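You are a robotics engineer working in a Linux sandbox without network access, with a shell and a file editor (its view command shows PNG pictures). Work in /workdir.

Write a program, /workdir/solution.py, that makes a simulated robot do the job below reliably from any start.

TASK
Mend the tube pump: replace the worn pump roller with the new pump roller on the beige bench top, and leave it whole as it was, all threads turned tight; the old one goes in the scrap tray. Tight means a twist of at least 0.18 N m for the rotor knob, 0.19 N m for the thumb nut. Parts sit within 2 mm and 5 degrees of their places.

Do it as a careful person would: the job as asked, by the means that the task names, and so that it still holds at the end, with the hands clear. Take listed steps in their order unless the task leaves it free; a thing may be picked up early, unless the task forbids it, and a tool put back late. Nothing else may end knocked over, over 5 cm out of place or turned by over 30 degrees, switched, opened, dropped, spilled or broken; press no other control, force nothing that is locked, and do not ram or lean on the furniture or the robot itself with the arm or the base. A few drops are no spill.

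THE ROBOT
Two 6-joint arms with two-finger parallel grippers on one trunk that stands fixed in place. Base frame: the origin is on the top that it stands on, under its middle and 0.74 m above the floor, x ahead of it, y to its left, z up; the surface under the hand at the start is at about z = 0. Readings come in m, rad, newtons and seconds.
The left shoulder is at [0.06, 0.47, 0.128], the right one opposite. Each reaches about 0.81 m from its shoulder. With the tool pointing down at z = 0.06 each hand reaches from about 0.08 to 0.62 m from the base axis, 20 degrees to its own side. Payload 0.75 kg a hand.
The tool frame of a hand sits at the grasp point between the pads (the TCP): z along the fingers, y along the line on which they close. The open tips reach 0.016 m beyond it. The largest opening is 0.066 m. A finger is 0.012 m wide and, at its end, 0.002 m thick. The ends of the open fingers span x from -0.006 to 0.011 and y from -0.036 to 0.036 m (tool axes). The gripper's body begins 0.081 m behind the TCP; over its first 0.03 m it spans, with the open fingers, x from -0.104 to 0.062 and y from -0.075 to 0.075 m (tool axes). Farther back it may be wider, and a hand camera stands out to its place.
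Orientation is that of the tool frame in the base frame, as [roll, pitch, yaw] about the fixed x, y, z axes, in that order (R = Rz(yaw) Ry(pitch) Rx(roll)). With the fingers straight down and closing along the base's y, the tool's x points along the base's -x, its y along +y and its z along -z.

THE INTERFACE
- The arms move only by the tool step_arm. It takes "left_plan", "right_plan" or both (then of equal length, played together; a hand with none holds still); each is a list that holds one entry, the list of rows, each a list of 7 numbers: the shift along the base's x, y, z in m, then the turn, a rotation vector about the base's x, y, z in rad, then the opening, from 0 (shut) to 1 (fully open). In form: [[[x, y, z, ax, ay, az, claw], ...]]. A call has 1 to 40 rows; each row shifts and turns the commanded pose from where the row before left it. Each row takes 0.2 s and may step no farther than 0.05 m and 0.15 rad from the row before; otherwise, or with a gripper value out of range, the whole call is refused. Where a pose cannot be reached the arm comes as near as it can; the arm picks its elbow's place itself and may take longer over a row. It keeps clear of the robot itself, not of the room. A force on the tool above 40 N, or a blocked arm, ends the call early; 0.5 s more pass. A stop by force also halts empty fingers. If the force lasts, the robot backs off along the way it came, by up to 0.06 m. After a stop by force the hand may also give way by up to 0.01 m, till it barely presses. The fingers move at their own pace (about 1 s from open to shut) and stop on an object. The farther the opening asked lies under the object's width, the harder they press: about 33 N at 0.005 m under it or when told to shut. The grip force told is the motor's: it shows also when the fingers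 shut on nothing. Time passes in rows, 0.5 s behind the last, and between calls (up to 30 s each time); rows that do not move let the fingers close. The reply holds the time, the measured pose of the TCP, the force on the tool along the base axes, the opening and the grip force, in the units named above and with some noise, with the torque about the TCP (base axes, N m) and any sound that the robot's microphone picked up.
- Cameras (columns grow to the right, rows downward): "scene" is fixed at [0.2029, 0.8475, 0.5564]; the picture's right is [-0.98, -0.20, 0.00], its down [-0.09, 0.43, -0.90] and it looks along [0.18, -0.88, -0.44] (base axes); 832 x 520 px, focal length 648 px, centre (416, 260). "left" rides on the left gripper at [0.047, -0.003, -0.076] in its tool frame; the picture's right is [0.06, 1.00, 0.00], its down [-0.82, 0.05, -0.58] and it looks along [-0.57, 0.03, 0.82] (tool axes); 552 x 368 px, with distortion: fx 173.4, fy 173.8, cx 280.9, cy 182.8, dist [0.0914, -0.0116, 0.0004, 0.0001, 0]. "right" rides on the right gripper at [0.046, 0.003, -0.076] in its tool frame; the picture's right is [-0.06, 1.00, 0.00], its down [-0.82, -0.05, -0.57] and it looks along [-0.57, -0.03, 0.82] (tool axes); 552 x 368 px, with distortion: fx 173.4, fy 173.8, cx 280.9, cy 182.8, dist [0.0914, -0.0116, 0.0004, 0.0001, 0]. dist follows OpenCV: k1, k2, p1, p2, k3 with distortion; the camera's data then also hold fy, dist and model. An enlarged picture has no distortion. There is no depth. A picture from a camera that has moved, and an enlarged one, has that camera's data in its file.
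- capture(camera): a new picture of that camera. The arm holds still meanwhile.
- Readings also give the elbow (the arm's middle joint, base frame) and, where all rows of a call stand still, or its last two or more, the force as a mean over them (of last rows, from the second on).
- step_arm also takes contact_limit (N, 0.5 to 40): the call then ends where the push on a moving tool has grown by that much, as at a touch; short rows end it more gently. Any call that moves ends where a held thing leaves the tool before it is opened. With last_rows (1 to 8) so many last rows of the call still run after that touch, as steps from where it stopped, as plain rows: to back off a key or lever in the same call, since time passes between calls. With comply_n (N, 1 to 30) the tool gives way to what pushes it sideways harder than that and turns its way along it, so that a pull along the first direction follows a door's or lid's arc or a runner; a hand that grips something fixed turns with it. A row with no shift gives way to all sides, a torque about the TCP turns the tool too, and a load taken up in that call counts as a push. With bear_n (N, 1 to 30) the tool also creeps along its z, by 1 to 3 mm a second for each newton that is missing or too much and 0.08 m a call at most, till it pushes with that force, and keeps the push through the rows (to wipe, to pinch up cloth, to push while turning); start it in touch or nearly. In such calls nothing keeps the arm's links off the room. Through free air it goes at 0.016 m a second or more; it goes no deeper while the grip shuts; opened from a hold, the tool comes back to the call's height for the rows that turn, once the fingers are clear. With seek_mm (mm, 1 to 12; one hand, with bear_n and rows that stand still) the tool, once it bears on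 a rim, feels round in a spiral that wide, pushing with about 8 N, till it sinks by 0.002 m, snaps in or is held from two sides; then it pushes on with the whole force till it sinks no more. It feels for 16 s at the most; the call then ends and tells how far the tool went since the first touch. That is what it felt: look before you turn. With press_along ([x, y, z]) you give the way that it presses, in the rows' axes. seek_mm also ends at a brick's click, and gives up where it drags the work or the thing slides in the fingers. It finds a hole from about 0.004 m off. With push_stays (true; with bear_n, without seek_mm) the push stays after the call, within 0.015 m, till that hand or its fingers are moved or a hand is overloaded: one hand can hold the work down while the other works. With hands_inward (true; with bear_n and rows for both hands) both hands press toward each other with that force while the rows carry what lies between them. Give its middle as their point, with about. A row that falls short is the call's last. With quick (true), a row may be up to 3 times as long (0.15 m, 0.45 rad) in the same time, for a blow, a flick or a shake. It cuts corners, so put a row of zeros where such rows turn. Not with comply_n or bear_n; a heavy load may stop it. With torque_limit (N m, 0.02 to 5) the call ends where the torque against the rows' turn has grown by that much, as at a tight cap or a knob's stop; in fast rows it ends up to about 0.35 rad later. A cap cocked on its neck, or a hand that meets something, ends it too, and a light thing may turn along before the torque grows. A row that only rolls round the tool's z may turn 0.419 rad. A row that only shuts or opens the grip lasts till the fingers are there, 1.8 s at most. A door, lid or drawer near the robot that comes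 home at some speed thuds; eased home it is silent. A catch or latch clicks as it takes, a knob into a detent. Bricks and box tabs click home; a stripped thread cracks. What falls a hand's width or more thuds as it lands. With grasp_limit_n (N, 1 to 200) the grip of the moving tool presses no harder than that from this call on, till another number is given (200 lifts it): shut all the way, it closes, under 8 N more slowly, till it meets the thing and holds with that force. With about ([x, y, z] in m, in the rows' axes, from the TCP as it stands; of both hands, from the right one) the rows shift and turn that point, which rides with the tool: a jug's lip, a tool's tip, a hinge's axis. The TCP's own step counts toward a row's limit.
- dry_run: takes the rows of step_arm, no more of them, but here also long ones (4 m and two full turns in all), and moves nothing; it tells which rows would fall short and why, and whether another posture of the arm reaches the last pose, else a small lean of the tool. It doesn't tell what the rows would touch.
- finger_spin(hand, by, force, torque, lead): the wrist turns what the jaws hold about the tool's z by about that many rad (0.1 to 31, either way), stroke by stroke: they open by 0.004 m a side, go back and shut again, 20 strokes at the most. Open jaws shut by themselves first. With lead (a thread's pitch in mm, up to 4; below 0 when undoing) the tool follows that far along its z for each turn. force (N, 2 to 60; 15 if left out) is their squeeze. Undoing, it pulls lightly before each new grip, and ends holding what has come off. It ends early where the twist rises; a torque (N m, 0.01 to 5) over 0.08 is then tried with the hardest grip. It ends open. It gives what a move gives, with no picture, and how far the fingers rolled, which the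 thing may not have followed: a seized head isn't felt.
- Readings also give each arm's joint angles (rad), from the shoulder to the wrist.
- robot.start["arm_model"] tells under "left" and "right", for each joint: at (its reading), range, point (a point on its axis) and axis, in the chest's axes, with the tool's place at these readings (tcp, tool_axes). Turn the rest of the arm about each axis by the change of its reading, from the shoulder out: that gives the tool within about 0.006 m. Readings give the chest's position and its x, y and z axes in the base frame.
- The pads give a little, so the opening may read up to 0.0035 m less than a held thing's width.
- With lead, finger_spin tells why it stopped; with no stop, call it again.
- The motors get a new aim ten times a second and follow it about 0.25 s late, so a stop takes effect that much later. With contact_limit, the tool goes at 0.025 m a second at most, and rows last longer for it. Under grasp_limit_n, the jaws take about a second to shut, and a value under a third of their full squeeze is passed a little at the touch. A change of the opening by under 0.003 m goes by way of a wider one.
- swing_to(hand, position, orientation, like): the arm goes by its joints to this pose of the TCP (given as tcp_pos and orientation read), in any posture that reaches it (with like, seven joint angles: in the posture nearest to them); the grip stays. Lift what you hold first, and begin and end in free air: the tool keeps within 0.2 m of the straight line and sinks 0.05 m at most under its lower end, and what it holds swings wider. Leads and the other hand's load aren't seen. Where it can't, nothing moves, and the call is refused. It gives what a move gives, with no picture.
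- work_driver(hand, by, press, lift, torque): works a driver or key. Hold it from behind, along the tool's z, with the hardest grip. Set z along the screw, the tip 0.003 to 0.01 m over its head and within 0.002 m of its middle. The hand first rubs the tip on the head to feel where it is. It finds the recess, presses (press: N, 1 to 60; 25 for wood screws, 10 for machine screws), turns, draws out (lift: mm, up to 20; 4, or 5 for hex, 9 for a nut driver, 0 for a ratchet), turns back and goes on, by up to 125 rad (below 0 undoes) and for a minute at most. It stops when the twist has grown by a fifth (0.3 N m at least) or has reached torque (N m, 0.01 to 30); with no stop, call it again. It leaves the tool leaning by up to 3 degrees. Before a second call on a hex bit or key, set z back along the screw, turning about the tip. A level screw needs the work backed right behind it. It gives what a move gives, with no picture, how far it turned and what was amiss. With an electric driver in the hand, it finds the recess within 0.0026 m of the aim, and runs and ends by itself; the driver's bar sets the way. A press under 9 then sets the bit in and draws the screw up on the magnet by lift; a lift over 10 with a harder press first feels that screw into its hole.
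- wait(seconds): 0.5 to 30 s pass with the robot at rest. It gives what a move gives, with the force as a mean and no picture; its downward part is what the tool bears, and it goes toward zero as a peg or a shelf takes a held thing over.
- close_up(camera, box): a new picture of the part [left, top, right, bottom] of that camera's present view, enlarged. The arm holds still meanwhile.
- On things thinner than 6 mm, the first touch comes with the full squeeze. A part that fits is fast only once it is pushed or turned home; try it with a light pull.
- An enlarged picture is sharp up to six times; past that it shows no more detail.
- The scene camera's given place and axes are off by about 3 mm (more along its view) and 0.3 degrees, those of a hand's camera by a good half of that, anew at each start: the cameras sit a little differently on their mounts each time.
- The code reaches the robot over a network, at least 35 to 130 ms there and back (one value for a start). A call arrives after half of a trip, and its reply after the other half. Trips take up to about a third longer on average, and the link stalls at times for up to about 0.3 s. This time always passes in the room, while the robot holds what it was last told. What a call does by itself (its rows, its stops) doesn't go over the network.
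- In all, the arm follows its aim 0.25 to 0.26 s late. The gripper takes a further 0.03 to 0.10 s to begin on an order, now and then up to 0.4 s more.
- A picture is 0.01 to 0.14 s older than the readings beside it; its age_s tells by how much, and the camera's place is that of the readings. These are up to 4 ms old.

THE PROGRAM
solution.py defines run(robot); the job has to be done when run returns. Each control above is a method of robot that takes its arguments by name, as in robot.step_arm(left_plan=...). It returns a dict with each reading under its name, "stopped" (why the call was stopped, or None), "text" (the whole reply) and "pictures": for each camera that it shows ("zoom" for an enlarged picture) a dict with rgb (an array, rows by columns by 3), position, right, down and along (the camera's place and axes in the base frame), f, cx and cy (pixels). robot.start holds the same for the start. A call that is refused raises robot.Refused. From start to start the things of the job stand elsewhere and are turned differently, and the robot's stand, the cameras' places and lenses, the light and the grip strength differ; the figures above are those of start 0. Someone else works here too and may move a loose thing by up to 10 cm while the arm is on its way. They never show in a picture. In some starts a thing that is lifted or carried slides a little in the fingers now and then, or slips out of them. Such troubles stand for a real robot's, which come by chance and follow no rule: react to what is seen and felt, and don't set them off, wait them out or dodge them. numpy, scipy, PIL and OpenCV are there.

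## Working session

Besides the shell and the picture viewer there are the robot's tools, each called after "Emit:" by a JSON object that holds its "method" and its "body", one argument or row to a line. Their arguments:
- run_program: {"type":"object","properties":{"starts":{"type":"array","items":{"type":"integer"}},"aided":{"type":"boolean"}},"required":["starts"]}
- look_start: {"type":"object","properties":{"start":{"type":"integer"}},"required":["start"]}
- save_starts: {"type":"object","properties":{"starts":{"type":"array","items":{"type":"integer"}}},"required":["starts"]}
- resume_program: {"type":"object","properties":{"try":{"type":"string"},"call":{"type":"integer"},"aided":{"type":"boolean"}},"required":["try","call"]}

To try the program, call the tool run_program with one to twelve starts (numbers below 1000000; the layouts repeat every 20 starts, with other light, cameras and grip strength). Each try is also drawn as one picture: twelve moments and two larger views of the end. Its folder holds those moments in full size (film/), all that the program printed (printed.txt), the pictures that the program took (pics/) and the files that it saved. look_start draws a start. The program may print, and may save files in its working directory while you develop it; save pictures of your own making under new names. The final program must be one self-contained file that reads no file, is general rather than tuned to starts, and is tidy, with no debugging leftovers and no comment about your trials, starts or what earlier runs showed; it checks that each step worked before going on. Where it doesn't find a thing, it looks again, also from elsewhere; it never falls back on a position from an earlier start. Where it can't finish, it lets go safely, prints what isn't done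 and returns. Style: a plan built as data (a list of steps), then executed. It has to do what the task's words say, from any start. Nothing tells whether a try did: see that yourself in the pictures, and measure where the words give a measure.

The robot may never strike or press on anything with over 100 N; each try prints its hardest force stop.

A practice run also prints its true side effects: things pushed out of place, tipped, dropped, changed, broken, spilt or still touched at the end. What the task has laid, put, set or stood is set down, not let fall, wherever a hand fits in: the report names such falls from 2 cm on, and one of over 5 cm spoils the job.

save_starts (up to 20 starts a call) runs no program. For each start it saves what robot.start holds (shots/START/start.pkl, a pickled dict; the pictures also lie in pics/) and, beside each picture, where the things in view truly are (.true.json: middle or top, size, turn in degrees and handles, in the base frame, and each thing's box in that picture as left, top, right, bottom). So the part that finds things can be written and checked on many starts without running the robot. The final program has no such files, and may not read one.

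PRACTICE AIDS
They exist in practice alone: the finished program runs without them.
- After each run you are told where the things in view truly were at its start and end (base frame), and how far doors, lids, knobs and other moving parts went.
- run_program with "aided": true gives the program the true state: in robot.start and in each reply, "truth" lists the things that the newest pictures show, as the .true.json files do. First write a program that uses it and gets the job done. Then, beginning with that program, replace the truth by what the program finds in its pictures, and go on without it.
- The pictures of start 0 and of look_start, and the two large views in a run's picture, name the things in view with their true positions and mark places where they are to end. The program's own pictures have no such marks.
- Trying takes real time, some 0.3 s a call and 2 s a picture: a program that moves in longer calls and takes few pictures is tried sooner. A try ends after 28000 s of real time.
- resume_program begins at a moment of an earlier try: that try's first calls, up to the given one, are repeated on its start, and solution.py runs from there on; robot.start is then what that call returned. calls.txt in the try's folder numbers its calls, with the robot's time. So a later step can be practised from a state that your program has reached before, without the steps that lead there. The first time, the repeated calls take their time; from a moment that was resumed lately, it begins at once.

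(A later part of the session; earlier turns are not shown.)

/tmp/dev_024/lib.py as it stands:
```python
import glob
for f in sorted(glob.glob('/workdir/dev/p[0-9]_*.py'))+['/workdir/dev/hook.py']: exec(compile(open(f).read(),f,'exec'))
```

```bash
cd /workdir && cat dev/p5_parts.py; sed -n 1,330p dev/p6_job.py
```

```text
# ---------------------------------------------------------------- the parts

PITCH = 0.001
FALLEN = 0.4          # the tilt from which a part counts as fallen over
FINGERTIPS = (0.003, 0, 0.012)
YAWS = np.radians(np.arange(-180, 180, 15))


@dataclass
class Kind:
    """What a sort of part looks like, and how it is gripped and fitted. Heights count from its foot."""
    colour: object
    edges: object
    prisms: list          # the room it takes up: half length, half width, radius of the corners, top
    hold: float           # the height at which it is gripped
    pad: tuple            # the point of the tool that meets it there
    width: float          # its width between the pads
    stroke: float         # how far it goes down its pins or its thread
    threaded: bool = False
    two_ended: bool = False
    period: float = 0.0   # the turn after which it fits again; 0 if it is round
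    play: float = 0.011   # how much wider than it the fingers may open on the pump
    holes: tuple = ()     # holes that tell how it is turned
    falls: tuple = ()     # how it may lie when it has fallen over: its tilt and the height of its foot

    @property
    def radius(self):
        return max(np.hypot(x, y) + radius for x, y, radius, _ in self.prisms)

    @property
    def height(self):
        return max(top for *_, top in self.prisms)

    def middle(self, pose):
        return apply(pose, UP * self.height / 2)

    def bounds(self, pose, margin=0.0):
        return apply(pose, drum(self.radius + margin, 0, self.height))

    def grip(self, yaw, lean=0.0):
        """The tool's pose in the part's frame; with a steep lean, the part is taken by the fingertips."""
        hold = self.hold - 0.003 * (abs(lean) > 2)
        return pointing_down(UP * hold, yaw, lean) @ frame(-np.array(self.pad if abs(lean) < FALLEN else FINGERTIPS))

    def rest(self, held):
        """How it is set down from this pose in the hand: on its foot, or else on its side or its head."""
        quarters = int((np.pi - tilt(held) + 0.6) / (np.pi / 2))
        lying = frame(UP * (0, self.radius, self.height)[quarters], (0, quarters * np.pi / 2, 0))
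        return lying @ upright(0, 0, 0, -np.arctan2(held[2, 1], held[2, 0]))

    def guesses(self, view, place, ground, yaw):
        """The poses in which it may stand or lie where the view shows a blob of it."""
        poses = [upright(*place[:2], ground, yaw + turn) for turn in np.unique(np.arange(-4, 5) / 9 * self.period)]
        for angle, lift in self.falls:
            lying = frame(UP * lift, (0, angle, 0))
            lying[0, 3] = -self.middle(lying)[0]
            x, y, _ = view.on_level(view.project(place), self.middle(lying)[2])
            poses += [upright(x, y, ground, turn) @ lying for turn in (YAWS[::2] if angle < np.pi else [0])]
        return poses

    def fit_resting(self, view, guess):
        """A fit of it as it rests on the bench, free to slide and to turn about the vertical."""
        base = upright(*self.middle(guess)[:2])
        lie, turning = inv(base) @ guess, 0.1 if tilt(guess) > FALLEN else 0.05 * bool(self.period)
        fit = Fit([view], lambda _, pose: self.edges(view, pose @ lie), base,
                  [0.004, 0.004, 0.001, 0.005, 0.005, turning], (25, 12, 6, 3, 2))
        fit.pose = self.turned_to_holes(view, fit.pose @ lie)
        if fit.count < 20 or view.shows(view.project(self.bounds(fit.pose))).mean() < 0.45:
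            fit.share = 0.0
        return fit

    def turned_to_holes(self, view, pose):
        """The pose, turned about its axis to where the rims of the holes stand out most."""
        def contrast(turned):
            inner, outer = (view.project(apply(turned, np.vstack([ring(radius + side, top, x, y, 24) for radius, top, x, y in self.holes])))
                            for side in (-0.0007, 0.0007))
            seen = view.shows(inner) & view.shows(outer)
            return np.sum(np.minimum(norm(sample(view.rgb, inner) - sample(view.rgb, outer), axis=1), 25) * seen) / (seen.sum() + 8)

        if not self.holes:
            return pose
        return max((pose @ upright(0, 0, 0, turn) for turn in np.linspace(-0.5, 0.5, 121) * self.period), key=contrast)


GUARD_PLATE = np.vstack([drum(0.011, 0, 0.005, 0, x, y) for x in (-0.051, 0.051) for y in (-0.029, 0.029)])
GUARD_HOLES = [(0.004, 0.005, x, 0) for x in (-0.05, 0.05)]
DISC_HOLES = [(0.0035, 0.005, x, y) for x, y in ((0, -0.0185), (-0.016, 0.00925), (0.016, 0.00925))]
ROLLER_BODY = drum(0.009, 0, 0.022, 0.0005)

NUT = Kind(is_black, silhouette(dark, drum(0.0065, 0, 0.033, 0.0005), drum(0.01295, 0.032, 0.044, 0.0007)),
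           prisms=[(0, 0, 0.013, 0.044)], hold=0.038, pad=(0, 0, 0.002), width=0.0256, stroke=0.007,
           threaded=True, falls=[(1.375, 0.0064), (np.pi, 0.044)])
KNOB = Kind(is_orange, silhouette(orange, drum(0.0066, 0, 0.009), drum(0.0139, 0.008, 0.02, 0.0005)),
            prisms=[(0, 0, 0.014, 0.02)], hold=0.014, pad=(0, 0, 0.008), width=0.028, stroke=0.007,
            threaded=True, play=0.02, falls=[(0.83, 0.0049), (np.pi / 2, 0.014), (np.pi, 0.02)])
GUARD = Kind(is_tinted, silhouette(tinted, GUARD_PLATE, holes=GUARD_HOLES),
             prisms=[(0.062, 0.04, 0, 0.005), (0, 0, 0.021, 0.034)], hold=0.018, pad=(0.003, 0, 0.009), width=0.042,
             stroke=0.012, period=np.pi)
DISC = Kind(is_black, silhouette(dark, drum(0.027, 0, 0.005, 0.001), holes=DISC_HOLES),
            prisms=[(0, 0, 0.027, 0.005), (0, 0, 0.011, 0.013)], hold=0.0075, pad=(0.003, 0, 0.0135), width=0.022,
            stroke=0.02, period=2 * np.pi / 3, holes=DISC_HOLES)
ROLLER = Kind(is_white, silhouette(white, ROLLER_BODY),
              prisms=[(0, 0, 0.009, 0.022)], hold=0.015, pad=FINGERTIPS, width=0.018, stroke=0.027,
              two_ended=True, falls=[(np.pi / 2, 0.009)])
WORN_ROLLER = replace(ROLLER, colour=is_brown, edges=silhouette(dark, ROLLER_BODY))


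@dataclass(eq=False)
class Part:
    name: str
    kind: Kind
    seat: np.ndarray          # its pose on the pump
    place: str = "seat"       # seat, bench, hand or lost
    pose: np.ndarray = None   # its pose off the pump; in the hand, in the tool's frame
    proud: float = 0.0        # how far it stands above its seat

    @property
    def fallen(self):
        return self.place == "bench" and tilt(self.pose) > FALLEN


def hand_points(gap):
    """Points on the underside of a hand (fingers, rail, camera, rear housing and wrist), in the tool's frame."""
    points = []
    for z, low, high, thick in ((0.016, -0.002, 0.008, 0.002), (0.007, -0.005, 0.009, 0.007), (-0.002, -0.008, 0.011, 0.012),
                                (-0.02, -0.015, 0.016, 0.022), (-0.04, -0.025, 0.025, 0.028), (-0.06, -0.025, 0.025, 0.03)):
        points += [(x, side * (gap / 2 + y), z) for x in (low, high) for y in np.linspace(0, thick, 4) for side in (-1, 1)]
    for low, high, half, z in ((-0.03, 0.03, 0.075, -0.077), (0.03, 0.068, 0.022, -0.07), (-0.115, -0.03, 0.026, -0.098)):
        points += [(x, y, z) for x in np.arange(low, high + 0.003, 0.0095) for y in np.linspace(-half, half, int(half / 0.005))]
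    return np.vstack([points] + [ring(0.05, z, count=12) for z in (-0.13, -0.17, -0.21, -0.25)])


def blobs(view, kind):
    """Points above the bench at which the view shows a patch of a kind's colour and size."""
    colours = cv2.GaussianBlur(view.rgb, (0, 0), view.focal / 400)
    mask = cv2.morphologyEx((kind.colour(colours) & (view.hidden == 0)).astype(np.uint8), cv2.MORPH_OPEN, np.ones((3, 3)))
    count, labels, stats, middles = cv2.connectedComponentsWithStats(mask)
    places = []
    for label in range(1, count):
        place = view.on_level(middles[label], 0.9 * kind.prisms[0][-1])
        if norm(place - view.camera[:3, 3]) < 0.6:
            size = stats[label, cv2.CC_STAT_AREA] / max(view.cover(kind.bounds(upright(*place[:2]))).sum(), 1)
            if 0.15 < size < 1.5:
                inner, outer = (cv2.dilate((labels == label).astype(np.uint8), np.ones((k, k))) for k in (7, 15))
                around = colours[(outer > inner) & (view.hidden == 0)]
                if np.sum((off_beige(around) < 0.022) | is_red(around)) > 0.45 * len(around):
                    places.append(place)
    return places

# ---------------------------------------------------------------- the job

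LOOKOUT = 0.32        # a height above all that stands on the bench
HOME = 0.0028         # a part that rests lower than this above its seat is taken to be on it
TIGHT = 0.33          # the twist to be read, of which the joint's friction takes up to 0.1 N m
AIMS = [(0, 0), (0, 0), (0.001, 0), (-0.001, 0), (0, 0.001), (0, -0.001)]


class Job:
    """What is known of the bench and the parts, and the steps that change it."""

    def __init__(self, robot):
        readings = dict(robot.start)
        self.arms = [Arm(robot, readings, side) for side in ("right", "left")]
        self.pump = self.tray = self.room = self.holder = None
        self.rounds = 0
        front = upright(0, -0.0185, 0.076)
        self.parts = {part.name: part for part in (
            Part("left nut", NUT, upright(-0.05, 0, 0.112)), Part("right nut", NUT, upright(0.05, 0, 0.112)),
            Part("guard", GUARD, upright(0, 0, 0.107)), Part("knob", KNOB, upright(0, 0, 0.112)),
            Part("disc", DISC, upright(0, 0, 0.099)), Part("worn roller", WORN_ROLLER, front),
            Part("new roller", ROLLER, front, "lost", np.eye(4)))}

    # -- looking round

    def look_round(self):
        """Calibrate both arms, find the pump, the tray and the loose parts, and map the bench."""
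        self.rounds += 1
        shots = [(arm, shot) for arm in self.arms for shot in self.survey(arm)]
        found = [(match, fit) for match, fits in (find_pump(arm.develop(shot)) for arm, shot in shots) for fit in fits]
        self.calibrate_at(max(found, key=lambda option: option[0] * option[1].count)[1].pose)
        views = [arm.develop(shot) for arm, shot in shots]
        match, self.tray = max(map(find_tray, views), key=lambda option: option[0])
        if match < 0.5:
            raise Trouble("the scrap tray was not found")
        bare = np.any([bare_bench(view) for view in views], axis=0)
        for part in self.parts.values():
            if part.place in ("bench", "lost"):
                self.find(part, views)
        self.map_bench(bare)

    def survey(self, arm):
        """Shots of the bench from above; each round takes them from other places."""
        self.make_way_for(arm)
        arm.claw = 1.0
        arm.travel(at_height(arm.pose, LOOKOUT), arm.home)
        arm.calibrate_mount()
        shots, side = [], (0.24, 0.18, 0.13)[self.rounds % 3]
        for x in (0.38, 0.28, 0.18, 0.08):
            arm.travel(pointing_down((x, arm.sign * side, LOOKOUT)))
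            shots.append(arm.shoot())
        arm.calibrate_colours(shots)
        return shots

    def calibrate_at(self, pump):
        """Look at the pump from close by with both arms, for its place and their joint offsets."""
        looks, pump = [], upright(*pump[:2, 3], 0, heading(pump))
        for arm in self.arms[::-1]:
            self.make_way_for(arm)
            for x, y, z, yaw in ((0.07, -0.04, 0.22, 0), (0.06, -0.03, 0.2, 0.4)):
                tool = pointing_down(apply(pump, (-arm.sign * x, y, z)), heading(pump) + np.pi / 2 + arm.sign * yaw)
                arm.travel(at_height(tool, arm.pose[2, 3]), tool)
                view = arm.look(apply(pump, PLATE), 25)
                looks.append((arm, view, sorted(find_pump(view)[1], key=lambda fit: -fit.pose[:, 0] @ pump[:, 0])))
        way_round = np.argmax(np.sum([[fit.count for fit in fits] for *_, fits in looks], axis=0))
        looks = [(arm, view, fits[way_round]) for arm, view, fits in looks]
        if min(fit.count for *_, fit in looks) < 100:
            raise Trouble("the pump was not found")
        self.pump = calibrate_joints(looks)

    def candidates(self, part, views):
        """Points at which the views show something like the part, those with most sightings first."""
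        places = []
        for view in views:
            view.hide(apply(self.pump, PUMP_HULL), 3)
            places += blobs(view, part.kind)
        taken = [(np.zeros(3), 0.07)] + [(arm.shoulder, 0.12) for arm in self.arms]
        taken += [(other.kind.middle(other.pose), 0.02) for other in self.parts.values() if other.place == "bench" and other is not part]
        places = np.reshape([place for place in places if abs(place[1]) < 0.56
                             and all(norm((place - middle)[:2]) > radius for middle, radius in taken)], (-1, 3))
        found = []
        while len(places):
            near = norm(places[:, None] - places, axis=-1) < 0.025
            group = near[np.argmax(near.sum(1) - 10 * norm(places[:, :2] - part.pose[:2, 3], axis=1))]
            found.append(np.median(places[group], axis=0))
            places = places[~group]
        return found

    def find(self, part, views):
        """Look closely, from above, at each place where the part may be; last of all, at its seat."""
        last, places = part.pose, self.candidates(part, views)[:3]
        if last[:2, 3].any():
            places.append(last[:3, 3])
        for place in places:
            arm = min(self.arms, key=lambda arm: norm((place - arm.shoulder)[:2]))
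            way = (place - arm.shoulder)[:2]
            self.make_way_for(arm)
            arm.travel(at_height(arm.pose, LOOKOUT), pointing_down((*place[:2] - way / 4, LOOKOUT), np.arctan2(way[1], way[0])))
            if self.sight(arm, part, upright(*place[:2], self.ground(place), heading(last)), 0.03):
                return
        part.place = "lost"
        if norm(between(last, self.pump @ part.seat)[0][:2]) < 0.06:
            part.place, part.proud = "seat", part.kind.stroke * part.kind.threaded
            _, arm, grip = self.best_grip(part)
            self.hover(arm, self.pose_of(part) @ grip)
            self.is_home(arm, part)

    def sight(self, arm, part, guess, margin):
        """Whether the part stands or lies about where it is guessed; if so, its pose is noted."""
        kind, view = part.kind, arm.look(part.kind.bounds(guess, margin))
        fits = [kind.fit_resting(view, guess)]
        if fits[0].share < 0.85:
            fits += [kind.fit_resting(view, pose) for place in self.candidates(part, [copy.deepcopy(view)])[:2]
                     for pose in kind.guesses(view, place, self.ground(place), heading(guess))]
        fit = max(fits, key=lambda fit: fit.share + 0.05 * (fit is fits[0]) + 0.05 * (tilt(fit.pose) < FALLEN))
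        if fit.share > 0.55:
            part.place, part.pose = "bench", fit.pose
        return fit.share > 0.55

    def in_tray(self, point):
        return outside(point, self.tray, TRAY_HALF) < 0

    def ground(self, point):
        return TRAY_FLOOR * self.in_tray(point)

    def map_bench(self, bare):
        """For each cell of the bench, the distance to the nearest thing that is not part of the job."""
        free = cv2.morphologyEx(bare.astype(np.uint8), cv2.MORPH_OPEN, np.ones((3, 3)))
        for pose, half, radius, _ in self.obstacles():
            free |= outside(CELLS, pose, half) < radius + 0.016
        free |= self.in_tray(CELLS)
        self.room = CELL * (cv2.distanceTransform(free, cv2.DIST_L2, 5) - cv2.distanceTransform(1 - free, cv2.DIST_L2, 5))

    def room_at(self, points):
        return sample(self.room, (points[:, 1::-1] - CELLS[0, 0, ::-1]) / CELL)

    def pose_of(self, part):
        if part.place == "seat":
            return shifted(self.pump @ part.seat, UP * np.clip(part.proud, 0, part.kind.stroke))
        return part.pose

    def obstacles(self, ignore=None):
        """The things of the job as upright prisms: pose, half sides, radius of the corners, top."""
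        prisms = [(self.pump @ frame((x, y, 0)), half, radius, top) for x, y, half, radius, top in PUMP_PRISMS]
        for axis, side in ((0, -1), (0, 1), (1, -1), (1, 1)):
            wall = np.eye(2)[axis] * TRAY_HALF
            prisms.append((self.tray @ upright(*side * wall), TRAY_HALF - wall, 0.002, TRAY_RIM))
        for part in self.parts.values():
            if part is not ignore and part.fallen:
                prisms.append((frame(part.kind.middle(part.pose)), (0, 0), part.kind.height / 2, part.kind.height))
            elif part is not ignore and part.place in ("seat", "bench"):
                pose = self.pose_of(part)
                prisms += [(pose, (x, y), radius, pose[2, 3] + top) for x, y, radius, top in part.kind.prisms]
        return prisms

    def refit_pump(self, arm):
        view = arm.look(apply(self.pump, PLATE))
        if self.holder and self.holder[1].kind is not GUARD:
            view.hide(self.holder[1].kind.bounds(view.tool @ self.holder[1].pose))
        fit = fit_pump(view, self.pump)
        if fit.count < 70:
            raise Trouble("the pump is not where it was")
        self.pump = fit.pose
        return view

    def refit_held(self, arm, part):
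        """See whether the part has slid or swung in the fingers; over the pump, the pins would mislead the fit of its turn."""
        self.check_grip(arm, part)
        kind, view = part.kind, arm.look(part.kind.bounds(arm.pose @ part.pose, 0.006))
        turning = bool(kind.period) and norm(view.tool[:2, 3] - self.pump[:2, 3]) > 0.05
        freedom = [0.003, 0.003, 0.002, 0.03, 0.03, 0.03 * turning]
        fits = [Fit([view], kind.edges, view.tool @ part.pose, freedom, (5, 3, 2))]
        if fits[0].share < 0.8:
            swings = [frame(kind.pad, (0, angle, 0)) @ frame(-np.array(kind.pad)) for angle in (0, -0.1, 0.1, -0.2, 0.2)]
            fits += [Fit([view], kind.edges, view.tool @ swing @ part.pose, freedom, (25, 12, 6, 3, 2)) for swing in swings]
        fit = max(fits, key=lambda fit: fit.share + 0.1 * (fit is fits[0]) + 0.05 * (fit in fits[:2]))
        if turning and kind.holes:
            fit = Fit([view], kind.edges, kind.turned_to_holes(view, fit.pose), freedom, (5, 3, 2))
        if fit.share > 0.45:
            part.pose = inv(view.tool) @ fit.pose

    def check_grip(self, arm, part):
        if not -0.006 < arm.gap - part.kind.width < 0.002:
            raise Trouble(f"the {part.name} is not between the fingers")

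    def clutter_at(self, arm, part, spot, is_ground):
        """The cells round a spot that don't look like its ground, as seen past the held part."""
        view = arm.look(part.kind.bounds(spot, 0.03))
        view.hide(part.kind.bounds(view.tool @ part.pose, 0.003))
        colours, seen = from_above(view, self.ground(spot[:2, 3]))
        return CELLS[seen & ~is_ground(colours) & (norm(CELLS - spot[:2, 3], axis=-1) < part.kind.radius + 0.016)]

    def is_home(self, arm, part):
        """Whether the part is seen where it is thought to be on the pump; if it is not seen at all, it counts as lost."""
        view, kind = self.refit_pump(arm), part.kind
        fit = Fit([view], kind.edges, self.pose_of(part), [0.002, 0.002, 0.004, 0.01, 0.01, 0], (8, 5, 3, 2))
        shift = between(self.pose_of(part), fit.pose)[0]
        if fit.share < 0.25:
            part.place, part.pose = "lost", self.pump @ part.seat
        elif norm(shift) > 0.004:
            part.proud += shift[2]
        return fit.share >= 0.25 and norm(shift) <= 0.004

    # -- choosing and going

    def strain(self, arm, tool, part, lift, margin):
        """How awkward a pose of the hand is: near things, leant, or at the end of the arm's reach."""
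        stretch = arm.stretch(shifted(tool, UP * lift))
        if stretch > REACH + (0.02 if part.kind.threaded and tool[2, 3] > 0.1 else 0.002) or tool[2, 2] > -0.5:
            return np.inf
        joints = arm.solve(arm.within_reach(tool) if stretch > REACH else tool)
        if joints is None or abs(joints[5]) > FULL_STROKE or joints[4] < 0.5:
            return np.inf
        hand = hand_points(part.kind.width + part.kind.play)
        points, forearm = apply(tool, hand), np.linspace(arm.shoulder, apply(tool, (0, 0, -WRIST)), 30)
        gaps = [np.min(np.maximum(outside(points, pose, half) - radius, points[:, 2] - top))
                for pose, half, radius, top in self.obstacles(part)]
        gaps.append(np.min(np.where(hand[:, 2] > -0.03, 0.01 + 5 * points[:, 2], 2 * points[:, 2] - 0.015)))
        gaps.append(min(norm(points[:, :2], axis=1).min() - 0.05, norm(forearm[:, :2], axis=1).min() - 0.09))
        clash = (min(*gaps, 0) / 0.003) ** 2
        gaps.append(np.min(self.room_at(points) + np.maximum(points[:, 2] - 0.03, 0) / 3))
        crowding = np.sum(np.maximum(1 - np.array(gaps) / margin, 0) ** 2)
        tried = sum(norm(shift) < 0.05 and norm(turn) < 0.5 for shift, turn in (between(tool, end) for end in arm.dead_ends))
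        wrist = 6 * min(1 + tool[2, 2], 0.1) + 3 * max(0.9 - joints[4], 0) ** 2 + 0.01 * joints[5] ** 2
        return clash + crowding + 2 * tried + wrist + 0.2 * stretch + 0.6 * (max(stretch - 0.55, 0) / 0.05) ** 2

    def strains(self, arm, part, pose, grips):
        """The strain of each grip on the part at this pose. On the pump, the camera is best at the front."""
        tools = [pose @ grip for grip in grips]
        if pose[2, 3] < 0.05:
            return np.array([self.strain(arm, tool, part, 0.01, 0.02) for tool in tools])
        lift = part.kind.stroke + 0.005 - (pose[2, 3] - part.seat[2, 3])
        return np.array([self.strain(arm, tool, part, lift, 0.005)
                         + 0.15 * (1 - np.sin(facing(tool) - heading(self.pump))) for tool in tools])

    def best_grip(self, part, goal=None):
        """The strain, the arm and the grip that suit the part where it is and where it is to go."""
        leans = (0,) if part.kind.threaded else (0, 0.25, -0.25)
        if part.fallen:
            leans = np.outer((1, -1), tilt(part.pose) - np.array([0, 0.3, 0.45, 0.6, 0.7, 0.77, 0.84])).ravel()
        options = []
        for arm in self.arms:
            for lean in leans:
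                grips = [part.kind.grip(yaw, lean) for yaw in YAWS]
                strains = self.strains(arm, part, self.pose_of(part), grips)
                if part.fallen:
                    rest = upright(*part.pose[:2, 3]) @ part.kind.rest(inv(grips[0]))
                    strains += self.turned_strains(arm, part, rest, grips[0]).min() + 2.5 * tilt(rest)
                elif goal is not None:
                    there = self.strains(arm, part, goal, grips)
                    strains += there if part.kind.period else there.min()
                options.append((strains.min(), arm, grips[strains.argmin()]))
        return min(options, key=lambda option: option[0])

    def turned_strains(self, arm, part, pose, grip):
        """The strain of a grip on the part at this pose, for each of its turns about the vertical."""
        return self.strains(arm, part, pose, [inv(pose) @ swivelled(pose, yaw) @ grip for yaw in YAWS])

    def easiest_turn(self, arm, part, goal):
        """The goal of a held part, turned as suits the hand best, and the strain of that.

        Where it is to lie, there must also be room for the leaning hand that then stands it up.
        """
        strains = self.turned_strains(arm, part, goal, inv(part.pose))
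        if tilt(goal) > FALLEN:
            tool = pointing_down(apply(goal, UP * part.kind.hold) + UP * 0.015, np.arctan2(goal[1, 2], goal[0, 2]), -0.7)
            strains += np.min([self.turned_strains(one, part, goal, inv(goal) @ tool) for one in self.arms], axis=0)
        return swivelled(goal, YAWS[strains.argmin()]), strains.min()

    def parking_spot(self, arm, part, shared):
        """A pose on free bench near the pump that the arm can bring the held part to; if shared, both arms can."""
        cells = CELLS[::2, ::2].reshape(-1, 2)
        room = np.min([self.room_at(cells)] + [outside(cells, pose, half) - radius for pose, half, radius, _ in self.obstacles()], axis=0)
        room = np.min([room, norm(cells, axis=1) - 0.1, outside(cells, self.tray, TRAY_HALF), 0.48 - abs(cells[:, 1])], axis=0)
        out = np.max([norm(cells - one.shoulder[:2], axis=1) for one in (self.arms if shared else [arm])], axis=0)
        merit = np.minimum(room - part.kind.radius, 0.06) - 0.15 * norm(cells - self.pump[:2, 3], axis=1)
        merit -= np.maximum(out - 0.53, 0) * 5 if shared else 0.3 * np.maximum(abs(out - 0.34) - 0.08, 0)
        options = []
        while len(options) < 8 and all(strain > 1.5 for _, strain in options):
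            cell = cells[merit.argmax()]
            options.append(self.easiest_turn(arm, part, upright(*cell) @ part.kind.rest(part.pose)))
            merit[norm(cells - cell, axis=1) < 0.04] = -1
        spot, strain = min(options, key=lambda option: option[1])
        if strain > 8:
            raise Trouble(f"there is no room for the {part.name}")
        return spot

    def make_way_for(self, arm):
        for other in self.arms:
            if other is not arm and norm(between(other.pose, other.home)[0]) > 0.04:
                other.travel(at_height(other.pose, LOOKOUT), other.home)

    def hover(self, arm, tool):
        """Go up, across and to rest above a pose, with the fingers and their load clear of the pump."""
        self.make_way_for(arm)
        here, hang = arm.pose, norm(self.holder[1].pose[:3, 3]) if self.holder else 0
        level = max(top for *_, top in self.obstacles()) + max(hang, 0.016) + 0.02
        room = self.room_at(np.linspace(here[:3, 3], tool[:3, 3], 20)).min() - 0.12 * (max(here[2, 2], tool[2, 2]) > -0.9)
        crossing = np.clip(0.28 - 3 * room, level, LOOKOUT)
        arm.travel(at_height(here, max(crossing, here[2, 3])), at_height(tool, crossing), at_height(tool, level))
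        arm.anchor()

    # -- handling

    def home_in(self, arm, part, grip):
        """Sight a loose part, then again from just above it, until it is seen to stay where it is."""
        for attempt in range(4):
            before = part.pose
            seen = self.sight(arm, part, before, 0.012)
            shift, turn = between(before, part.pose)
            if not seen or norm(shift) > 0.02 or norm(turn) > FALLEN:
                break
            if attempt and norm(shift) < 0.003:
                return
            arm.travel(shifted(part.pose @ grip, UP * (part.kind.height - part.kind.hold + 0.03)))
        raise Trouble(f"the {part.name} is not where it was")

    def approach(self, part, goal=None):
        """Bring the open fingers round the part. Returns the arm and the pose at which it grips."""
        kind, on_pump = part.kind, part.place == "seat"
        strain, arm, grip = self.best_grip(part, goal) if part.place != "lost" else (np.inf, None, None)
        if strain > 12:
            raise Trouble(f"the {part.name} was not found within reach")
        self.make_way_for(arm)
        arm.claw = min(1.0, (kind.width + (kind.play if on_pump else 0.02)) / WIDEST)
        self.hover(arm, self.pose_of(part) @ grip)
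        if on_pump:
            self.refit_pump(arm)
        else:
```

```bash
cd /workdir && sed -n 330,643p dev/p6_job.py; cat dev/hook.py dev/x3.py dev/x6.py dev/build.sh dev/build_drop.sh
```

```text
        else:
            self.home_in(arm, part, grip)
        tool = self.pose_of(part) @ grip
        above = shifted(tool, UP * (kind.height - kind.hold + 0.02 - kind.pad[2]))
        arm.travel(above)
        arm.settle(above, kind.pad, 0.002, 0.005)
        arm.travel(shifted(tool, UP * 0.003), pace=0.01)
        return arm, tool

    def close_on(self, arm, part, force):
        arm.set_gap(0, grasp_limit_n=force)
        self.check_grip(arm, part)

    def centre(self, arm, part, slack, slack_z):
        """Bring the open fingers back to the middle of a threaded part."""
        pose = self.pose_of(part)
        tool = pose @ part.kind.grip(facing(inv(pose) @ arm.pose))
        if norm(between(arm.pose, tool)[0][:2]) > 0.012 or not arm.settle(tool, part.kind.pad, slack, slack_z, tries=9):
            raise Trouble(f"the hand has strayed from the {part.name}")

    def regrip(self, arm, part, wound, force):
        """Let go of a threaded part, see whether the pump has moved, wind the wrist and take hold again."""
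        if arm.gap < part.kind.width + part.kind.play / 2:
            arm.set_gap(part.kind.width + part.kind.play)
            self.refit_pump(arm)
        self.centre(arm, part, 0.002, 0.006)
        arm.roll_to(wound)
        self.centre(arm, part, 0.0009, 0.004)
        self.close_on(arm, part, force)

    def turn(self, arm, part, angle, **options):
        """Turn the gripped part on its thread. False if that was cut short."""
        start = arm.wound
        through = arm.roll(angle, rise=-angle * PITCH / (2 * np.pi), **options)
        part.proud -= (arm.wound - start) * PITCH / (2 * np.pi)
        return through

    def comes_up(self, arm):
        """Whether a light pull lifts what the hand holds; if not, the pull is taken back."""
        start, pulled = arm.pose[2, 3], 0.0
        while pulled < 0.024 and arm.force[2] > -6:
            arm.nudge(UP * 0.002)
            pulled += 0.002
            if arm.pose[2, 3] > start + 0.003:
                return True
        arm.nudge(-UP * min(pulled, 0.006))
        return False

    def unscrew(self, arm, part):
        """Turn the part off its thread stroke by stroke; a light pull tells when it is free."""
        for _ in range(12):
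            self.regrip(arm, part, FULL_STROKE, 11 if part.proud > PITCH / 2 else 25)
            self.turn(arm, part, -FULL_STROKE - arm.wound)
            held = inv(arm.pose) @ self.pose_of(part)
            if part.proud > part.kind.stroke - 2 * PITCH and self.comes_up(arm):
                return held
        raise Trouble(f"the {part.name} does not come off")

    def pick(self, part, goal=None):
        """Take the part from its seat or from the bench. Returns the arm that holds it."""
        arm, tool = self.approach(part, goal)
        if part.place == "seat" and part.kind.threaded:
            held = self.unscrew(arm, part)
            self.close_on(arm, part, 25)
        else:
            arm.settle(tool, part.kind.pad, slack_z=0.0022, slack_yaw=0.02)
            self.close_on(arm, part, 25)
            held = inv(arm.pose) @ self.pose_of(part)
        part.place, part.pose = "hand", shifted(held, (0, -apply(held, (0, 0, part.kind.hold))[1], 0))
        self.holder = (arm, part)
        arm.travel(shifted(arm.pose, UP * (part.kind.stroke + 0.014)), pace=0.006)
        self.refit_held(arm, part)
        return arm

    def stand_up(self, part):
        """Turn a part that has fallen over back on to its foot with a leaning hand, in as many goes as that takes."""
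        for _ in range(5):
            if part.kind.two_ended:
                lying, strain = part.pose, self.best_grip(part)[0]
                part.pose = lying @ frame(UP * part.kind.height, (0, np.pi, 0))
                if self.best_grip(part)[0] > strain:
                    part.pose = lying
            self.park(self.pick(part), part)
            if not part.fallen:
                return
        raise Trouble(f"the {part.name} does not stay on its foot")

    def fetch(self, part, goal):
        """Pick the part for a goal; where one arm can't do both, by way of a spot that both arms reach."""
        if part.fallen:
            self.stand_up(part)
        if part.place != "lost" and self.best_grip(part, goal)[0] > 12:
            self.park(self.pick(part), part, shared=True)
        return self.pick(part, goal)

    def lower(self, arm, part, goal, entry=np.inf):
        """Step down until the held part rests on something, steering it above `entry`. Returns its height above the goal."""
        foot, owed, free = part.pose[:3, 3], 0.0, 1.0
        for _ in range(40):
            self.check_grip(arm, part)
            now = arm.pose @ part.pose
            height = now[2, 3] - goal[2, 3]
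            if arm.force[2] > free + 4.5 and owed > 0.001 or owed > 0.018 or height < -0.008:
                break
            if owed < 0.001:
                free = np.clip(arm.force[2], 1.0, free + 1)
            step = 0.004 if 0.008 < height < entry - 0.003 else 0.002
            if height < entry:
                arm.nudge(-UP * step)
            else:
                arm.nudge(*arm.correction_step(shifted(goal, UP * (height - step)) @ inv(part.pose), foot))
            owed = max(0.0, owed + step + (arm.pose @ part.pose)[2, 3] - now[2, 3])
        return height

    def let_go(self, arm, part, place):
        self.holder = None
        part.place, part.pose = place, arm.pose @ part.pose
        part.proud *= part.kind.threaded
        if arm.force[2] > 4:
            arm.nudge(UP * 0.004)
        arm.set_gap(part.kind.width + (part.kind.play if place == "seat" else 0.02))
        self.withdraw(arm, part)

    def withdraw(self, arm, part):
        arm.travel(shifted(arm.pose, UP * (part.kind.height - part.kind.hold + 0.04)), pace=0.01)

    def set_down(self, arm, part, spot):
        arm.travel(shifted(spot, UP * 0.04) @ inv(part.pose))
        self.refit_held(arm, part)
        above = shifted(spot, UP * 0.01) @ inv(part.pose)
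        arm.travel(above, pace=0.012)
        arm.settle(above, part.pose[:3, 3], 0.002, 0.005)
        self.lower(arm, part, spot)
        self.let_go(arm, part, "bench")
        shift, turn = between(spot, part.pose)
        if not self.sight(arm, part, shifted(swivelled(spot, turn[2]), shift * (1, 1, 0)), 0.012):
            part.place = "lost"
            raise Trouble(f"the {part.name} does not stand where it was set down")

    def park(self, arm, part, shared=False):
        """Set the held part down on the bench, at a spot that is seen to be free."""
        for _ in range(4):
            spot = self.parking_spot(arm, part, shared)
            self.hover(arm, spot @ inv(part.pose))
            clutter = self.clutter_at(arm, part, spot, is_beige)
            if len(clutter) < 8:
                return self.set_down(arm, part, spot)
            self.room = np.minimum(self.room, norm(CELLS - clutter.mean(0), axis=-1) - 0.02).astype(np.float32)
        raise Trouble(f"there is no free spot for the {part.name}")

    def touch_down(self, arm, part, goal):
        """Lower the held part on to its pins, anew if it lands off its mark. Returns its height above the goal."""
        stroke = part.kind.stroke
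        for attempt in range(3):
            arm.settle(shifted(goal, UP * (stroke + 0.005)) @ inv(part.pose), part.pose[:3, 3], 0.0004, 0.003, 0.015)
            height = self.lower(arm, part, goal, stroke)
            if attempt == 2 or height < stroke - 0.003 or norm(between(arm.pose @ part.pose, goal)[0][:2]) < 0.0013:
                break
            arm.rise(0.007)
        if not part.kind.threaded and HOME < height < stroke - 0.003:
            arm.rock()
            height = self.lower(arm, part, goal)
        return height

    def insert(self, arm, part):
        """Put the held part on its pins, or turn it on to its thread; after a miss, aim a little aside."""
        kind = part.kind
        seat = part.seat if kind.period else inv(self.pump) @ self.easiest_turn(arm, part, self.pump @ part.seat)[0]
        self.hover(arm, self.pump @ seat @ inv(part.pose))
        for aim in AIMS:
            if kind.threaded:
                arm.roll_to(-FULL_STROKE)
                seat = part.seat @ upright(0, 0, 0, heading(inv(self.pump) @ arm.pose @ part.pose))
            self.refit_pump(arm)
            self.refit_held(arm, part)
            arm.settle(shifted(self.pump @ seat, UP * (kind.stroke + 0.012)) @ inv(part.pose), part.pose[:3, 3], 0.002, 0.005)
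            self.refit_pump(arm)
            self.refit_held(arm, part)
            if kind.threaded and np.pi - tilt(part.pose) > 0.12:
                raise Trouble(f"the {part.name} sits askew in the fingers")
            height = self.touch_down(arm, part, self.pump @ upright(*aim) @ seat)
            if kind.threaded:
                part.proud = kind.stroke
                self.close_on(arm, part, 11)
                self.turn(arm, part, FULL_STROKE - arm.wound)
            if not self.comes_up(arm) if kind.threaded else height < HOME:
                return
            arm.rise(kind.stroke + 0.018 - height)
        raise Trouble(f"the {part.name} does not go on")

    def nip_up(self, arm, part):
        """Turn a part that has met its seat on in small steps. False if the twist does not come."""
        self.regrip(arm, part, 0.0, 33)
        twists = [0.0, 0.0]
        for _ in range(24):
            self.turn(arm, part, 0.05)
            twists.append(arm.twist)
            if np.mean(twists[-3:]) > TIGHT:
                return True
        return False

    def free_hands(self):
        """After a trouble: let go of what is fast, and set down what is still held."""
        held, self.holder = self.holder, None
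        if held:
            arm, part = held
            if arm.gap < part.kind.width - 0.006:
                part.place, part.pose = "lost", upright(*arm.pose[:2, 3], 0, heading(arm.pose @ part.pose))
            elif self.comes_up(arm):
                self.holder = held
                self.park(arm, part)
            else:
                self.let_go(arm, part, "seat")
        for arm in self.arms:
            if arm.claw == 0:
                arm.set_gap(max(arm.gap + 0.013, 0.029))
            arm.travel(at_height(arm.pose, LOOKOUT), pace=0.015)

    # -- the steps of the plan

    def take_off(self, name):
        part = self.parts[name]
        if part.place != "bench":
            self.park(self.pick(part), part)

    def scrap(self, name):
        part, floor = self.parts[name], shifted(self.tray, UP * TRAY_FLOOR)
        if part.place != "bench" or not self.in_tray(part.pose[:2, 3]):
            arm = self.fetch(part, floor)
            spot = self.easiest_turn(arm, part, floor)[0]
            self.hover(arm, spot @ inv(part.pose))
            if len(self.clutter_at(arm, part, spot, is_red)) > 12:
                raise Trouble("the scrap tray is not where it was")
            self.set_down(arm, part, spot)

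    def put_on(self, name):
        part = self.parts[name]
        arm = self.fetch(part, self.pump @ part.seat)
        self.insert(arm, part)
        self.let_go(arm, part, "seat")
        if not self.is_home(arm, part):
            raise Trouble(f"the {part.name} is not in its place")

    def tighten(self, name):
        part = self.parts[name]
        if part.place != "seat":
            self.put_on(name)
        arm, _ = self.approach(part)
        for _ in range(12):
            self.regrip(arm, part, -FULL_STROKE, 11)
            pace = 0.41 if part.proud > 2.2 * PITCH else 0.2
            if not self.turn(arm, part, FULL_STROKE - arm.wound, pace=pace, torque_limit=0.09) and self.nip_up(arm, part):
                arm.set_gap(part.kind.width + part.kind.play)
                self.withdraw(arm, part)
                part.proud = 0.0
                if self.is_home(arm, part):
                    return
                break
        raise Trouble(f"the {part.name} does not get tight on its seat")

    def stand_clear(self):
        for arm in self.arms:
            arm.travel(at_height(arm.pose, LOOKOUT), arm.home)


# ---------------------------------------------------------------- the plan

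PLAN = [
    ("look_round",),
    ("take_off", "left nut"),
    ("take_off", "right nut"),
    ("take_off", "guard"),
    ("take_off", "knob"),
    ("take_off", "disc"),
    ("scrap", "worn roller"),
    ("put_on", "new roller"),
    ("put_on", "disc"),
    ("put_on", "knob"),
    ("tighten", "knob"),
    ("put_on", "guard"),
    ("put_on", "left nut"),
    ("tighten", "left nut"),
    ("put_on", "right nut"),
    ("tighten", "right nut"),
    ("stand_clear",),
]
TRIES = 6


def succeeds(robot, *actions):
    """Carry out these actions; False, with a word on why, at the first that does not work."""
    try:
        for action, *arguments in actions:
            action(*arguments)
    except (Trouble, robot.Refused) as trouble:
        print(f"Trouble: {trouble}")
        return False
    return True


def execute(robot, job, plan):
    """Carry out each step; after a trouble, free the hands, look round anew and try the step again."""
    for index, (verb, *names) in enumerate(plan):
        step = (getattr(job, verb), *names)
        again = [(job.free_hands,), step] if verb == "look_round" else [(job.free_hands,), (job.look_round,), step]
        if not (succeeds(robot, step) or any(succeeds(robot, *again) for _ in range(TRIES - 1))):
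            succeeds(robot, (job.free_hands,), (job.stand_clear,))
            print("Not done:", "; ".join(" ".join(left).replace("_", " ") for left in plan[index:]))
            return
    print("The pump is mended.")


def run(robot):
    execute(robot, Job(robot), PLAN)

# ======== dev only ========
import pickle, os, time
np.set_printoptions(suppress=True, linewidth=200, precision=4)
CAP=[1500,8000]
class Spy:
    def __init__(s, robot, n=0): s._r=robot; s.start=robot.start; s.Refused=robot.Refused; s.n=n; s.log=[]; s.truth=robot.start.get('truth'); s.t0=time.time()
    def __getattr__(s, name):
        def f(**k):
            if s.n>CAP[0] or time.time()-s.t0>CAP[1]: raise RuntimeError('dev cap')
            t0=time.time(); r=getattr(s._r,name)(**k); s.n+=1; r['wall']=time.time()-t0; s.t=r.get('t',getattr(s,'__dict__').get('t',0))
            if r.get('truth'): s.truth=r['truth']
            if name=='step_arm' and (extra(r) or r['stopped']): print('   !',s.n,r['stopped'],extra(r))
            s.log.append((s.n,name,k,{a:b for a,b in r.items() if a!='pictures'})); return r
        return f
def mm(v): return np.round(np.array(v)*1000,1).tolist()
def dg(v): return np.round(np.degrees(v),1).tolist()
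def show(T): return f'{mm(T[:3,3])} tilt {dg(T[:2,2])} yaw {dg(heading(T))}'
def extra(r): return ' | '.join(l for l in r['text'].split('\n') if not l.startswith(('left_','right_','left joints allow','right joints allow','chest','t:','stops so far')))
def state(name,obj,robot):
    G=globals()
    class P(pickle.Pickler):
        def persistent_id(s,o):
            if o is robot: return 'robot'
            if isinstance(o,Kind): return next(k for k in G if G[k] is o)
            n=getattr(o,'__name__',None)
            if isinstance(n,str) and G.get(n) is o and getattr(o,'__module__','')==__name__: return n
    P(open(f'state_{name}.pkl','wb')).dump((robot.n,obj)); print('STATE',name,'call',robot.n)
def restore(path,robot):
    G=globals()
    class U(pickle.Unpickler):
        def persistent_load(s,i): return robot if i=='robot' else G[i]
    robot.n,obj=U(open(path,'rb')).load(); return obj
VIEWS=[]; FITS=[]
_shoot=Arm.shoot
def _spy_shoot(self,*a,**k):
    shot=_shoot(self,*a,**k); v=self.develop(shot); shot[0]['index']=len(VIEWS)
    VIEWS.append(dict(side=self.side,camera=v.camera,tool=v.tool,read_pose=v.read_pose,joints=v.joints,gap=self.gap,gains=self.gains.copy(),f=v.focal,centre=v.centre,n=self.robot.n,truth=self.robot.truth,mount=self.mount,offsets=self.offsets.copy(),pic={a:b for a,b in shot[0].items() if a!='rgb'}))
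    return shot
Arm.shoot=_spy_shoot
def overlay(v,source,pose,colour,im=None):
    if im is None: im=cv2.resize(np.clip(v.rgb,0,255).astype(np.uint8),None,fx=2,fy=2,interpolation=cv2.INTER_CUBIC)
    for pts,n,r in source(v,pose):
        for p in (v.project(pts) if len(pts) else []): cv2.circle(im,(int(p[0]*2+1),int(p[1]*2+1)),1,colour,-1)
    return im
def load_views(run):
    import glob
    out=[]
    for d,f in zip(pickle.load(open(run+'/views.pkl','rb')),sorted(glob.glob(run+'/pics/*_zoom.png'),key=lambda f:int(os.path.basename(f).split('_')[0]))):
        v=View(dict(rgb=cv2.imread(f)[...,::-1],f=d['f'],cx=d['centre'][0]+.5,cy=d['centre'][1]+.5),d['camera'],d['gains'])
        for k in d:
            if k not in('centre',): setattr(v,k,d[k])
        for side in (-1,1): v.hide(apply(v.tool,(np.vstack([FINGER_TIP,FINGER_BACK])+(0,d['gap']/2,0))*(1,side,1)))
        v.file=f; v.shot=(dict(d.get('pic',{}),rgb=cv2.imread(f)[...,::-1]),d['joints'],d['gap']); out.append(v)
    return out
def montage(ims,path,cols=3,scale=1):
    ims=[cv2.resize(np.clip(i,0,255).astype(np.uint8),None,fx=scale,fy=scale,interpolation=cv2.INTER_AREA) for i in ims]
    ims+= [ims[0]*0]*(-len(ims)%cols); cv2.imwrite(path,np.vstack([np.hstack(ims[i:i+cols]) for i in range(0,len(ims),cols)])[...,::-1])
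TRUE={'left nut':'thumb nut','right nut':'thumb nut','guard':'pump guard','knob':'rotor knob','disc':'rotor disc','worn roller':'worn pump roller','new roller':'pump roller'}
ROBOT=[None]; DEPTH=[0]
def brief(x):
    if isinstance(x,Part): return x.name
    if isinstance(x,Arm): return x.side
    if isinstance(x,np.ndarray): return show(x) if x.shape==(4,4) else str(x)
    if isinstance(x,np.floating): return f'{x:.4f}'
    if isinstance(x,tuple): return ' '.join(brief(i) for i in x)
    if isinstance(x,list): return '..'
    if isinstance(x,float): return f'{x:.4f}'
    return str(x)
def trace(cls,name):
    f=getattr(cls,name)
    def g(self,*a,**k):
        r=ROBOT[0]; n=r.n if r else 0; out='?'
        try:
            out=f(self,*a,**k); return out
        except Exception as e: out=f'RAISED {type(e).__name__} {e}'; raise
        finally:
            arm=self if isinstance(self,Arm) else next((x for x in a if isinstance(x,Arm)),None)
            if r: print(f'[{n}-{r.n} t{r.__dict__.get("t",0):.0f}] {name}({" ".join(brief(x) for x in a if isinstance(x,(Part,Arm,str)))})',brief(out) if out is not None else '',*([f'F{arm.force.round(0).tolist()} gap {arm.gap*1000:.1f}'] if arm else []))
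    setattr(cls,name,g)
_fit=Fit.__init__
def _spy_fit(self,views,source,pose,*a,**k):
    _fit(self,views,source,pose,*a,**k)
    import sys; who=sys._getframe(1).f_code.co_name
    if ROBOT[0] and who not in('find_pump','<listcomp>','<genexpr>') and VIEWS:
        d=inv(pose)@self.pose; i=len(VIEWS)-1; VIEWS[-1].setdefault('fits',[]).append((who,pose,self.pose))
        print(f'      v{i} {who} {self.share:.2f}/{self.count} moved {mm(d[:3,3]+d[:3,2]*.11*(who=="fit_pump")-UP*.11*(who=="fit_pump"))} {dg(between(np.eye(4),d)[1])}')
Fit.__init__=_spy_fit

import builtins,traceback
def dev_run(robot,body):
    robot=Spy(robot); ROBOT[0]=robot; out=open('trace.txt','w',buffering=1)
    globals()['print']=lambda *a,**k: builtins.print(*a,**k,file=out)
    try: body(robot)
    except Exception: t=traceback.format_exc(); out.write(t); builtins.print(t[-400:])
    finally: pickle.dump(robot.log,open('log.pkl','wb')); pickle.dump(VIEWS,open('views.pkl','wb'))
for n in 'look_round find sight best_grip parking_spot comes_up unscrew lower touch_down pick set_down insert nip_up is_home stand_up free_hands'.split(): trace(Job,n)
for n in ('anchor','rock'): trace(Arm,n) if n=='rock' else None
_turn=Job.turn
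def _t(s,arm,part,angle,**k):
    r=_turn(s,arm,part,angle,**k); P=inv(s.pump@part.seat)@arm.pose
    print(f'    turn {arm.side} {angle:.2f} {r} turns {part.proud*1000:.2f} twist {arm.twist:.2f} at {mm(P[:3,3]-UP*part.kind.hold)} F{arm.force.round(0).tolist()} gap {arm.gap*1000:.1f}'); return r
Job.turn=_t
_cl=Job.clutter_at
def _c(s,*a):
    r=_cl(s,*a); print('      clutter',len(r)); return r
Job.clutter_at=_c
def _wrap(verb):
    f=getattr(Job,verb)
    def g(s,*a):
        print('=====',verb,*a); r=f(s,*a); state(verb+'_'+'_'.join(a).replace(' ','_'),s,ROBOT[0]); return r
    setattr(Job,verb,g)
for v in 'look_round take_off scrap put_on tighten'.split(): _wrap(v)
_run=run
def summary():
    L=open('trace.txt').read().split('\n'); builtins.print('calls',ROBOT[0].n,'t',round(ROBOT[0].t),*[l[:110] for l in L if l.startswith(('Trouble','Not done','The pump'))][:8],sep=' | ')
def body(robot):
    RESUME
def run(robot): dev_run(robot,body); summary()

# practice only: open the fingers in mid-carry to exercise the recovery
RNG=np.random.default_rng(); DROPS=set(DROP_NAMES)
_insert=Job.insert
def _dropping_insert(s,arm,part):
    if part.name in DROPS:
        DROPS.discard(part.name); here=arm.pose; goal=s.pump[:2,3]; way=goal-here[:2,3]; d=norm(way)
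        stop=goal-way/d*RNG.uniform(.09,max(.1,d-.02)); z=max(top for *_,top in s.obstacles())+max(norm(part.pose[:3,3]),.016)+.02
        arm.travel(at_height(here,z),shifted(at_height(here,z),(*(stop-here[:2,3]),0)))
        arm.claw=.9; arm.nudge((*(way/d*.03),0),pace=.015); arm.set_gap(0)
        raise Trouble('staged drop of the '+part.name)
    return _insert(s,arm,part)
Job.insert=_dropping_insert
CAP[:]=[2000,9000]
# usage: build.sh [statefile stepindex]
cd /workdir; cat dev/p[0-9]_*.py dev/hook.py dev/x3.py > solution.py
if [ -n "$1" ]; then R="execute(robot,restore('$1',robot),PLAN[$2:$3])"; else R="_run(robot)"; fi
python3 - "$R" <<'P'
import sys,ast
s=open('/workdir/solution.py').read().replace('    RESUME','    '+sys.argv[1]); ast.parse(s); open('/workdir/solution.py','w').write(s)
P
date
cd /workdir; sh dev/build.sh; sed "s/DROP_NAMES/$1/" dev/x6.py >> solution.py; python3 -c "import ast;ast.parse(open('solution.py').read())"
```

```bash
cd /workdir && cat tmp/e3.py; cat tmp/ed.py; cat tmp/pm.py; ls runs | tail -14; cat tmp/held.py; cat tmp/e7.py
```

```text
exec(open('/workdir/dev/lib.py').read())
import glob
for d in sorted(glob.glob('runs/024_start*')):
    V=pickle.load(open(d+'/views.pkl','rb')); T=open(d+'/trace.txt').read().split('\n')
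    steps=[(int(l.split()[-1]),l.split()[1]) for l in T if l.startswith('STATE')]
    out=[]
    for side in('left','right'):
        groups={}
        for v in V:
            if v['side']!=side: continue
            for who,a,b in v.get('fits',[]):
                if who!='fit_pump': continue
                t=[x for x in v['truth'] if x['name']=='pump drive']
                if not t or abs(v['tool'][2,2])<.997 or v['tool'][2,3]>.17: continue
                st=next((s for c,s in steps if c>=v['n']),'?')
                if not('nut' in st or 'knob' in st) : continue
                seat=(-.05 if 'left' in st else .05 if 'right' in st else 0,0,.15 if 'nut' in st else .126)
                groups.setdefault((st,tuple(t[0]['centre']),t[0]['yaw']),[]).append((apply(b,seat)[:2],v['tool'][:2,:2]))
        A=[];B=[]
        for g in groups.values():
            if len(g)<2: continue
            p=np.array([x[0] for x in g]); R=np.array([x[1] for x in g]); A+=list(R-R.mean(0)); B+=list(p-p.mean(0))
        if A:
            A=np.vstack(A);B=np.concatenate(B); x=np.linalg.lstsq(A,B,rcond=None)[0]; out.append(f'{side} bias {mm(x)} res {np.std(B-A@x)*1000:.2f} w {np.sum(A**2)/2:.1f}')
    print(d[5:],*out,sep=' | ')
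import re
def sub(path,old,new,n=1):
    s=open(path).read(); assert s.count(old)==n,(path,old,s.count(old)); open(path,'w').write(s.replace(old,new))
def put(path,name,new):
    """replace a function/method by name"""
    s=open(path).read(); m=re.search(r'^( *)def '+name+r'\(',s,re.M); assert m,name
    ind=m.group(1); rest=s[m.end():]
    e=re.search(r'\n\n+(?='+(ind+r'\S|' if ind else '')+r'\S)',rest); end=m.end()+(e.start() if e else len(rest.rstrip('\n')))
    open(path,'w').write(s[:m.start()]+new.strip('\n')+s[end:])
G,V,A,B,P,J=['/workdir/dev/'+n+'.py' for n in('p1_geom','p2_vision','p3_arm','p4_bench','p5_parts','p6_job')]
import pickle,sys,re,numpy as np
for d in sys.argv[1:]:
    L=pickle.load(open(d+'/log.pkl','rb')); T=open(d+'/trace.txt').read().split('\n')
    steps=[(int(l.split()[-1]),l.split()[1]) for l in T if l.startswith('STATE')]
    last=None; out=[]; ln=0
    for n,name,k,r in L:
        for x in r.get('truth',[]):
            if x['name'] in('pump drive',):
                p=np.array([*x['centre'][:2],x['yaw']])
                if last is not None and (np.abs(p-last)[:2].max()>.0025 or abs(p[2]-last[2])>=3):
                    st=next((s for c,s in steps if c>=n),'?'); out.append(f'{ln}-{n} {st} {((p-last)*[1000,1000,1]).round().astype(int).tolist()}'); last=p
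                if last is None: last=p
                ln=n
    print(d[5:],'; '.join(out))
023_start5
023_start6
024_start40
024_start41
024_start44
024_start45
024_start46
024_start47
024_start49
024_start50
024_start52
024_start54
024_start56
024_start58
exec(open('/workdir/dev/lib.py').read())
C=pickle.load(open('/tmp/held.pkl','rb'))
for k in C:
    for c in C[k]:
        v=View.__new__(View); v.__dict__=c['view']; v.rgb=v.rgb.astype(np.float32); c['view']=v
exec(open('/workdir/tmp/held.py').read())
def mk(k1,k2,old):
    def rule(inner,outer):
        change=inner-outer; r=k1*(norm(change,axis=-1)-k2*norm(change-.4*(np.array([105,130,128])-outer),axis=-1))
        return np.maximum(r,tinted(inner,outer)) if old else r
    return rule
rng=np.random.default_rng(0)
cs=[c for c in C['guard'] if c['over']][::2]; cb=[c for c in C['guard'] if not c['over']][::3]
for name,rule in dict(old=tinted,a=mk(2,1,1),b=mk(2,1.5,1),c=mk(2,1,0),d=mk(3,1.3,0)).items():
  src=silhouette(rule,GUARD_PLATE,holes=GUARD_HOLES)
  for lab,cc in (('over',cs),('bench',cb)):
    S=[];Y=[];D=[];TL=[]
    for c in cc:
        v=c['view']; fr=[.003,.003,.002,.03,.03,.05]
        f0=Fit([v],src,c['guess'],fr,(25,12,6,3,2))
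        g=f0.pose@frame((0,0,.018))@frame(rng.normal(0,.002,3),rng.normal(0,.05,3)*(.3,1,1.5))@frame((0,0,-.018))
        f1=Fit([v],src,g,fr,(25,12,6,3,2)); f1=Fit([v],src,f1.pose,fr,(5,3,2)); f0=Fit([v],src,f0.pose,fr,(5,3,2))
        S.append(f0.share); Y.append(np.degrees(wrapped(heading(f0.pose)-np.radians(c['true']['yaw']),np.pi))); D.append(max(norm((apply(f0.pose,(x,0,0))-apply(f1.pose,(x,0,0)))[:2]) for x in(-.05,.05))*1000); TL.append(np.degrees(tilt(f0.pose))-c['true']['tilt'])
    print(name,lab,'share',np.percentile(S,[0,10,50]).round(2),'yaw',np.percentile(Y,[0,10,50,90,100]).round(1),'tilt',np.percentile(TL,[0,50,90,100]).round(1),'agree mm',np.percentile(D,[50,80,90,100]).round(1))
```

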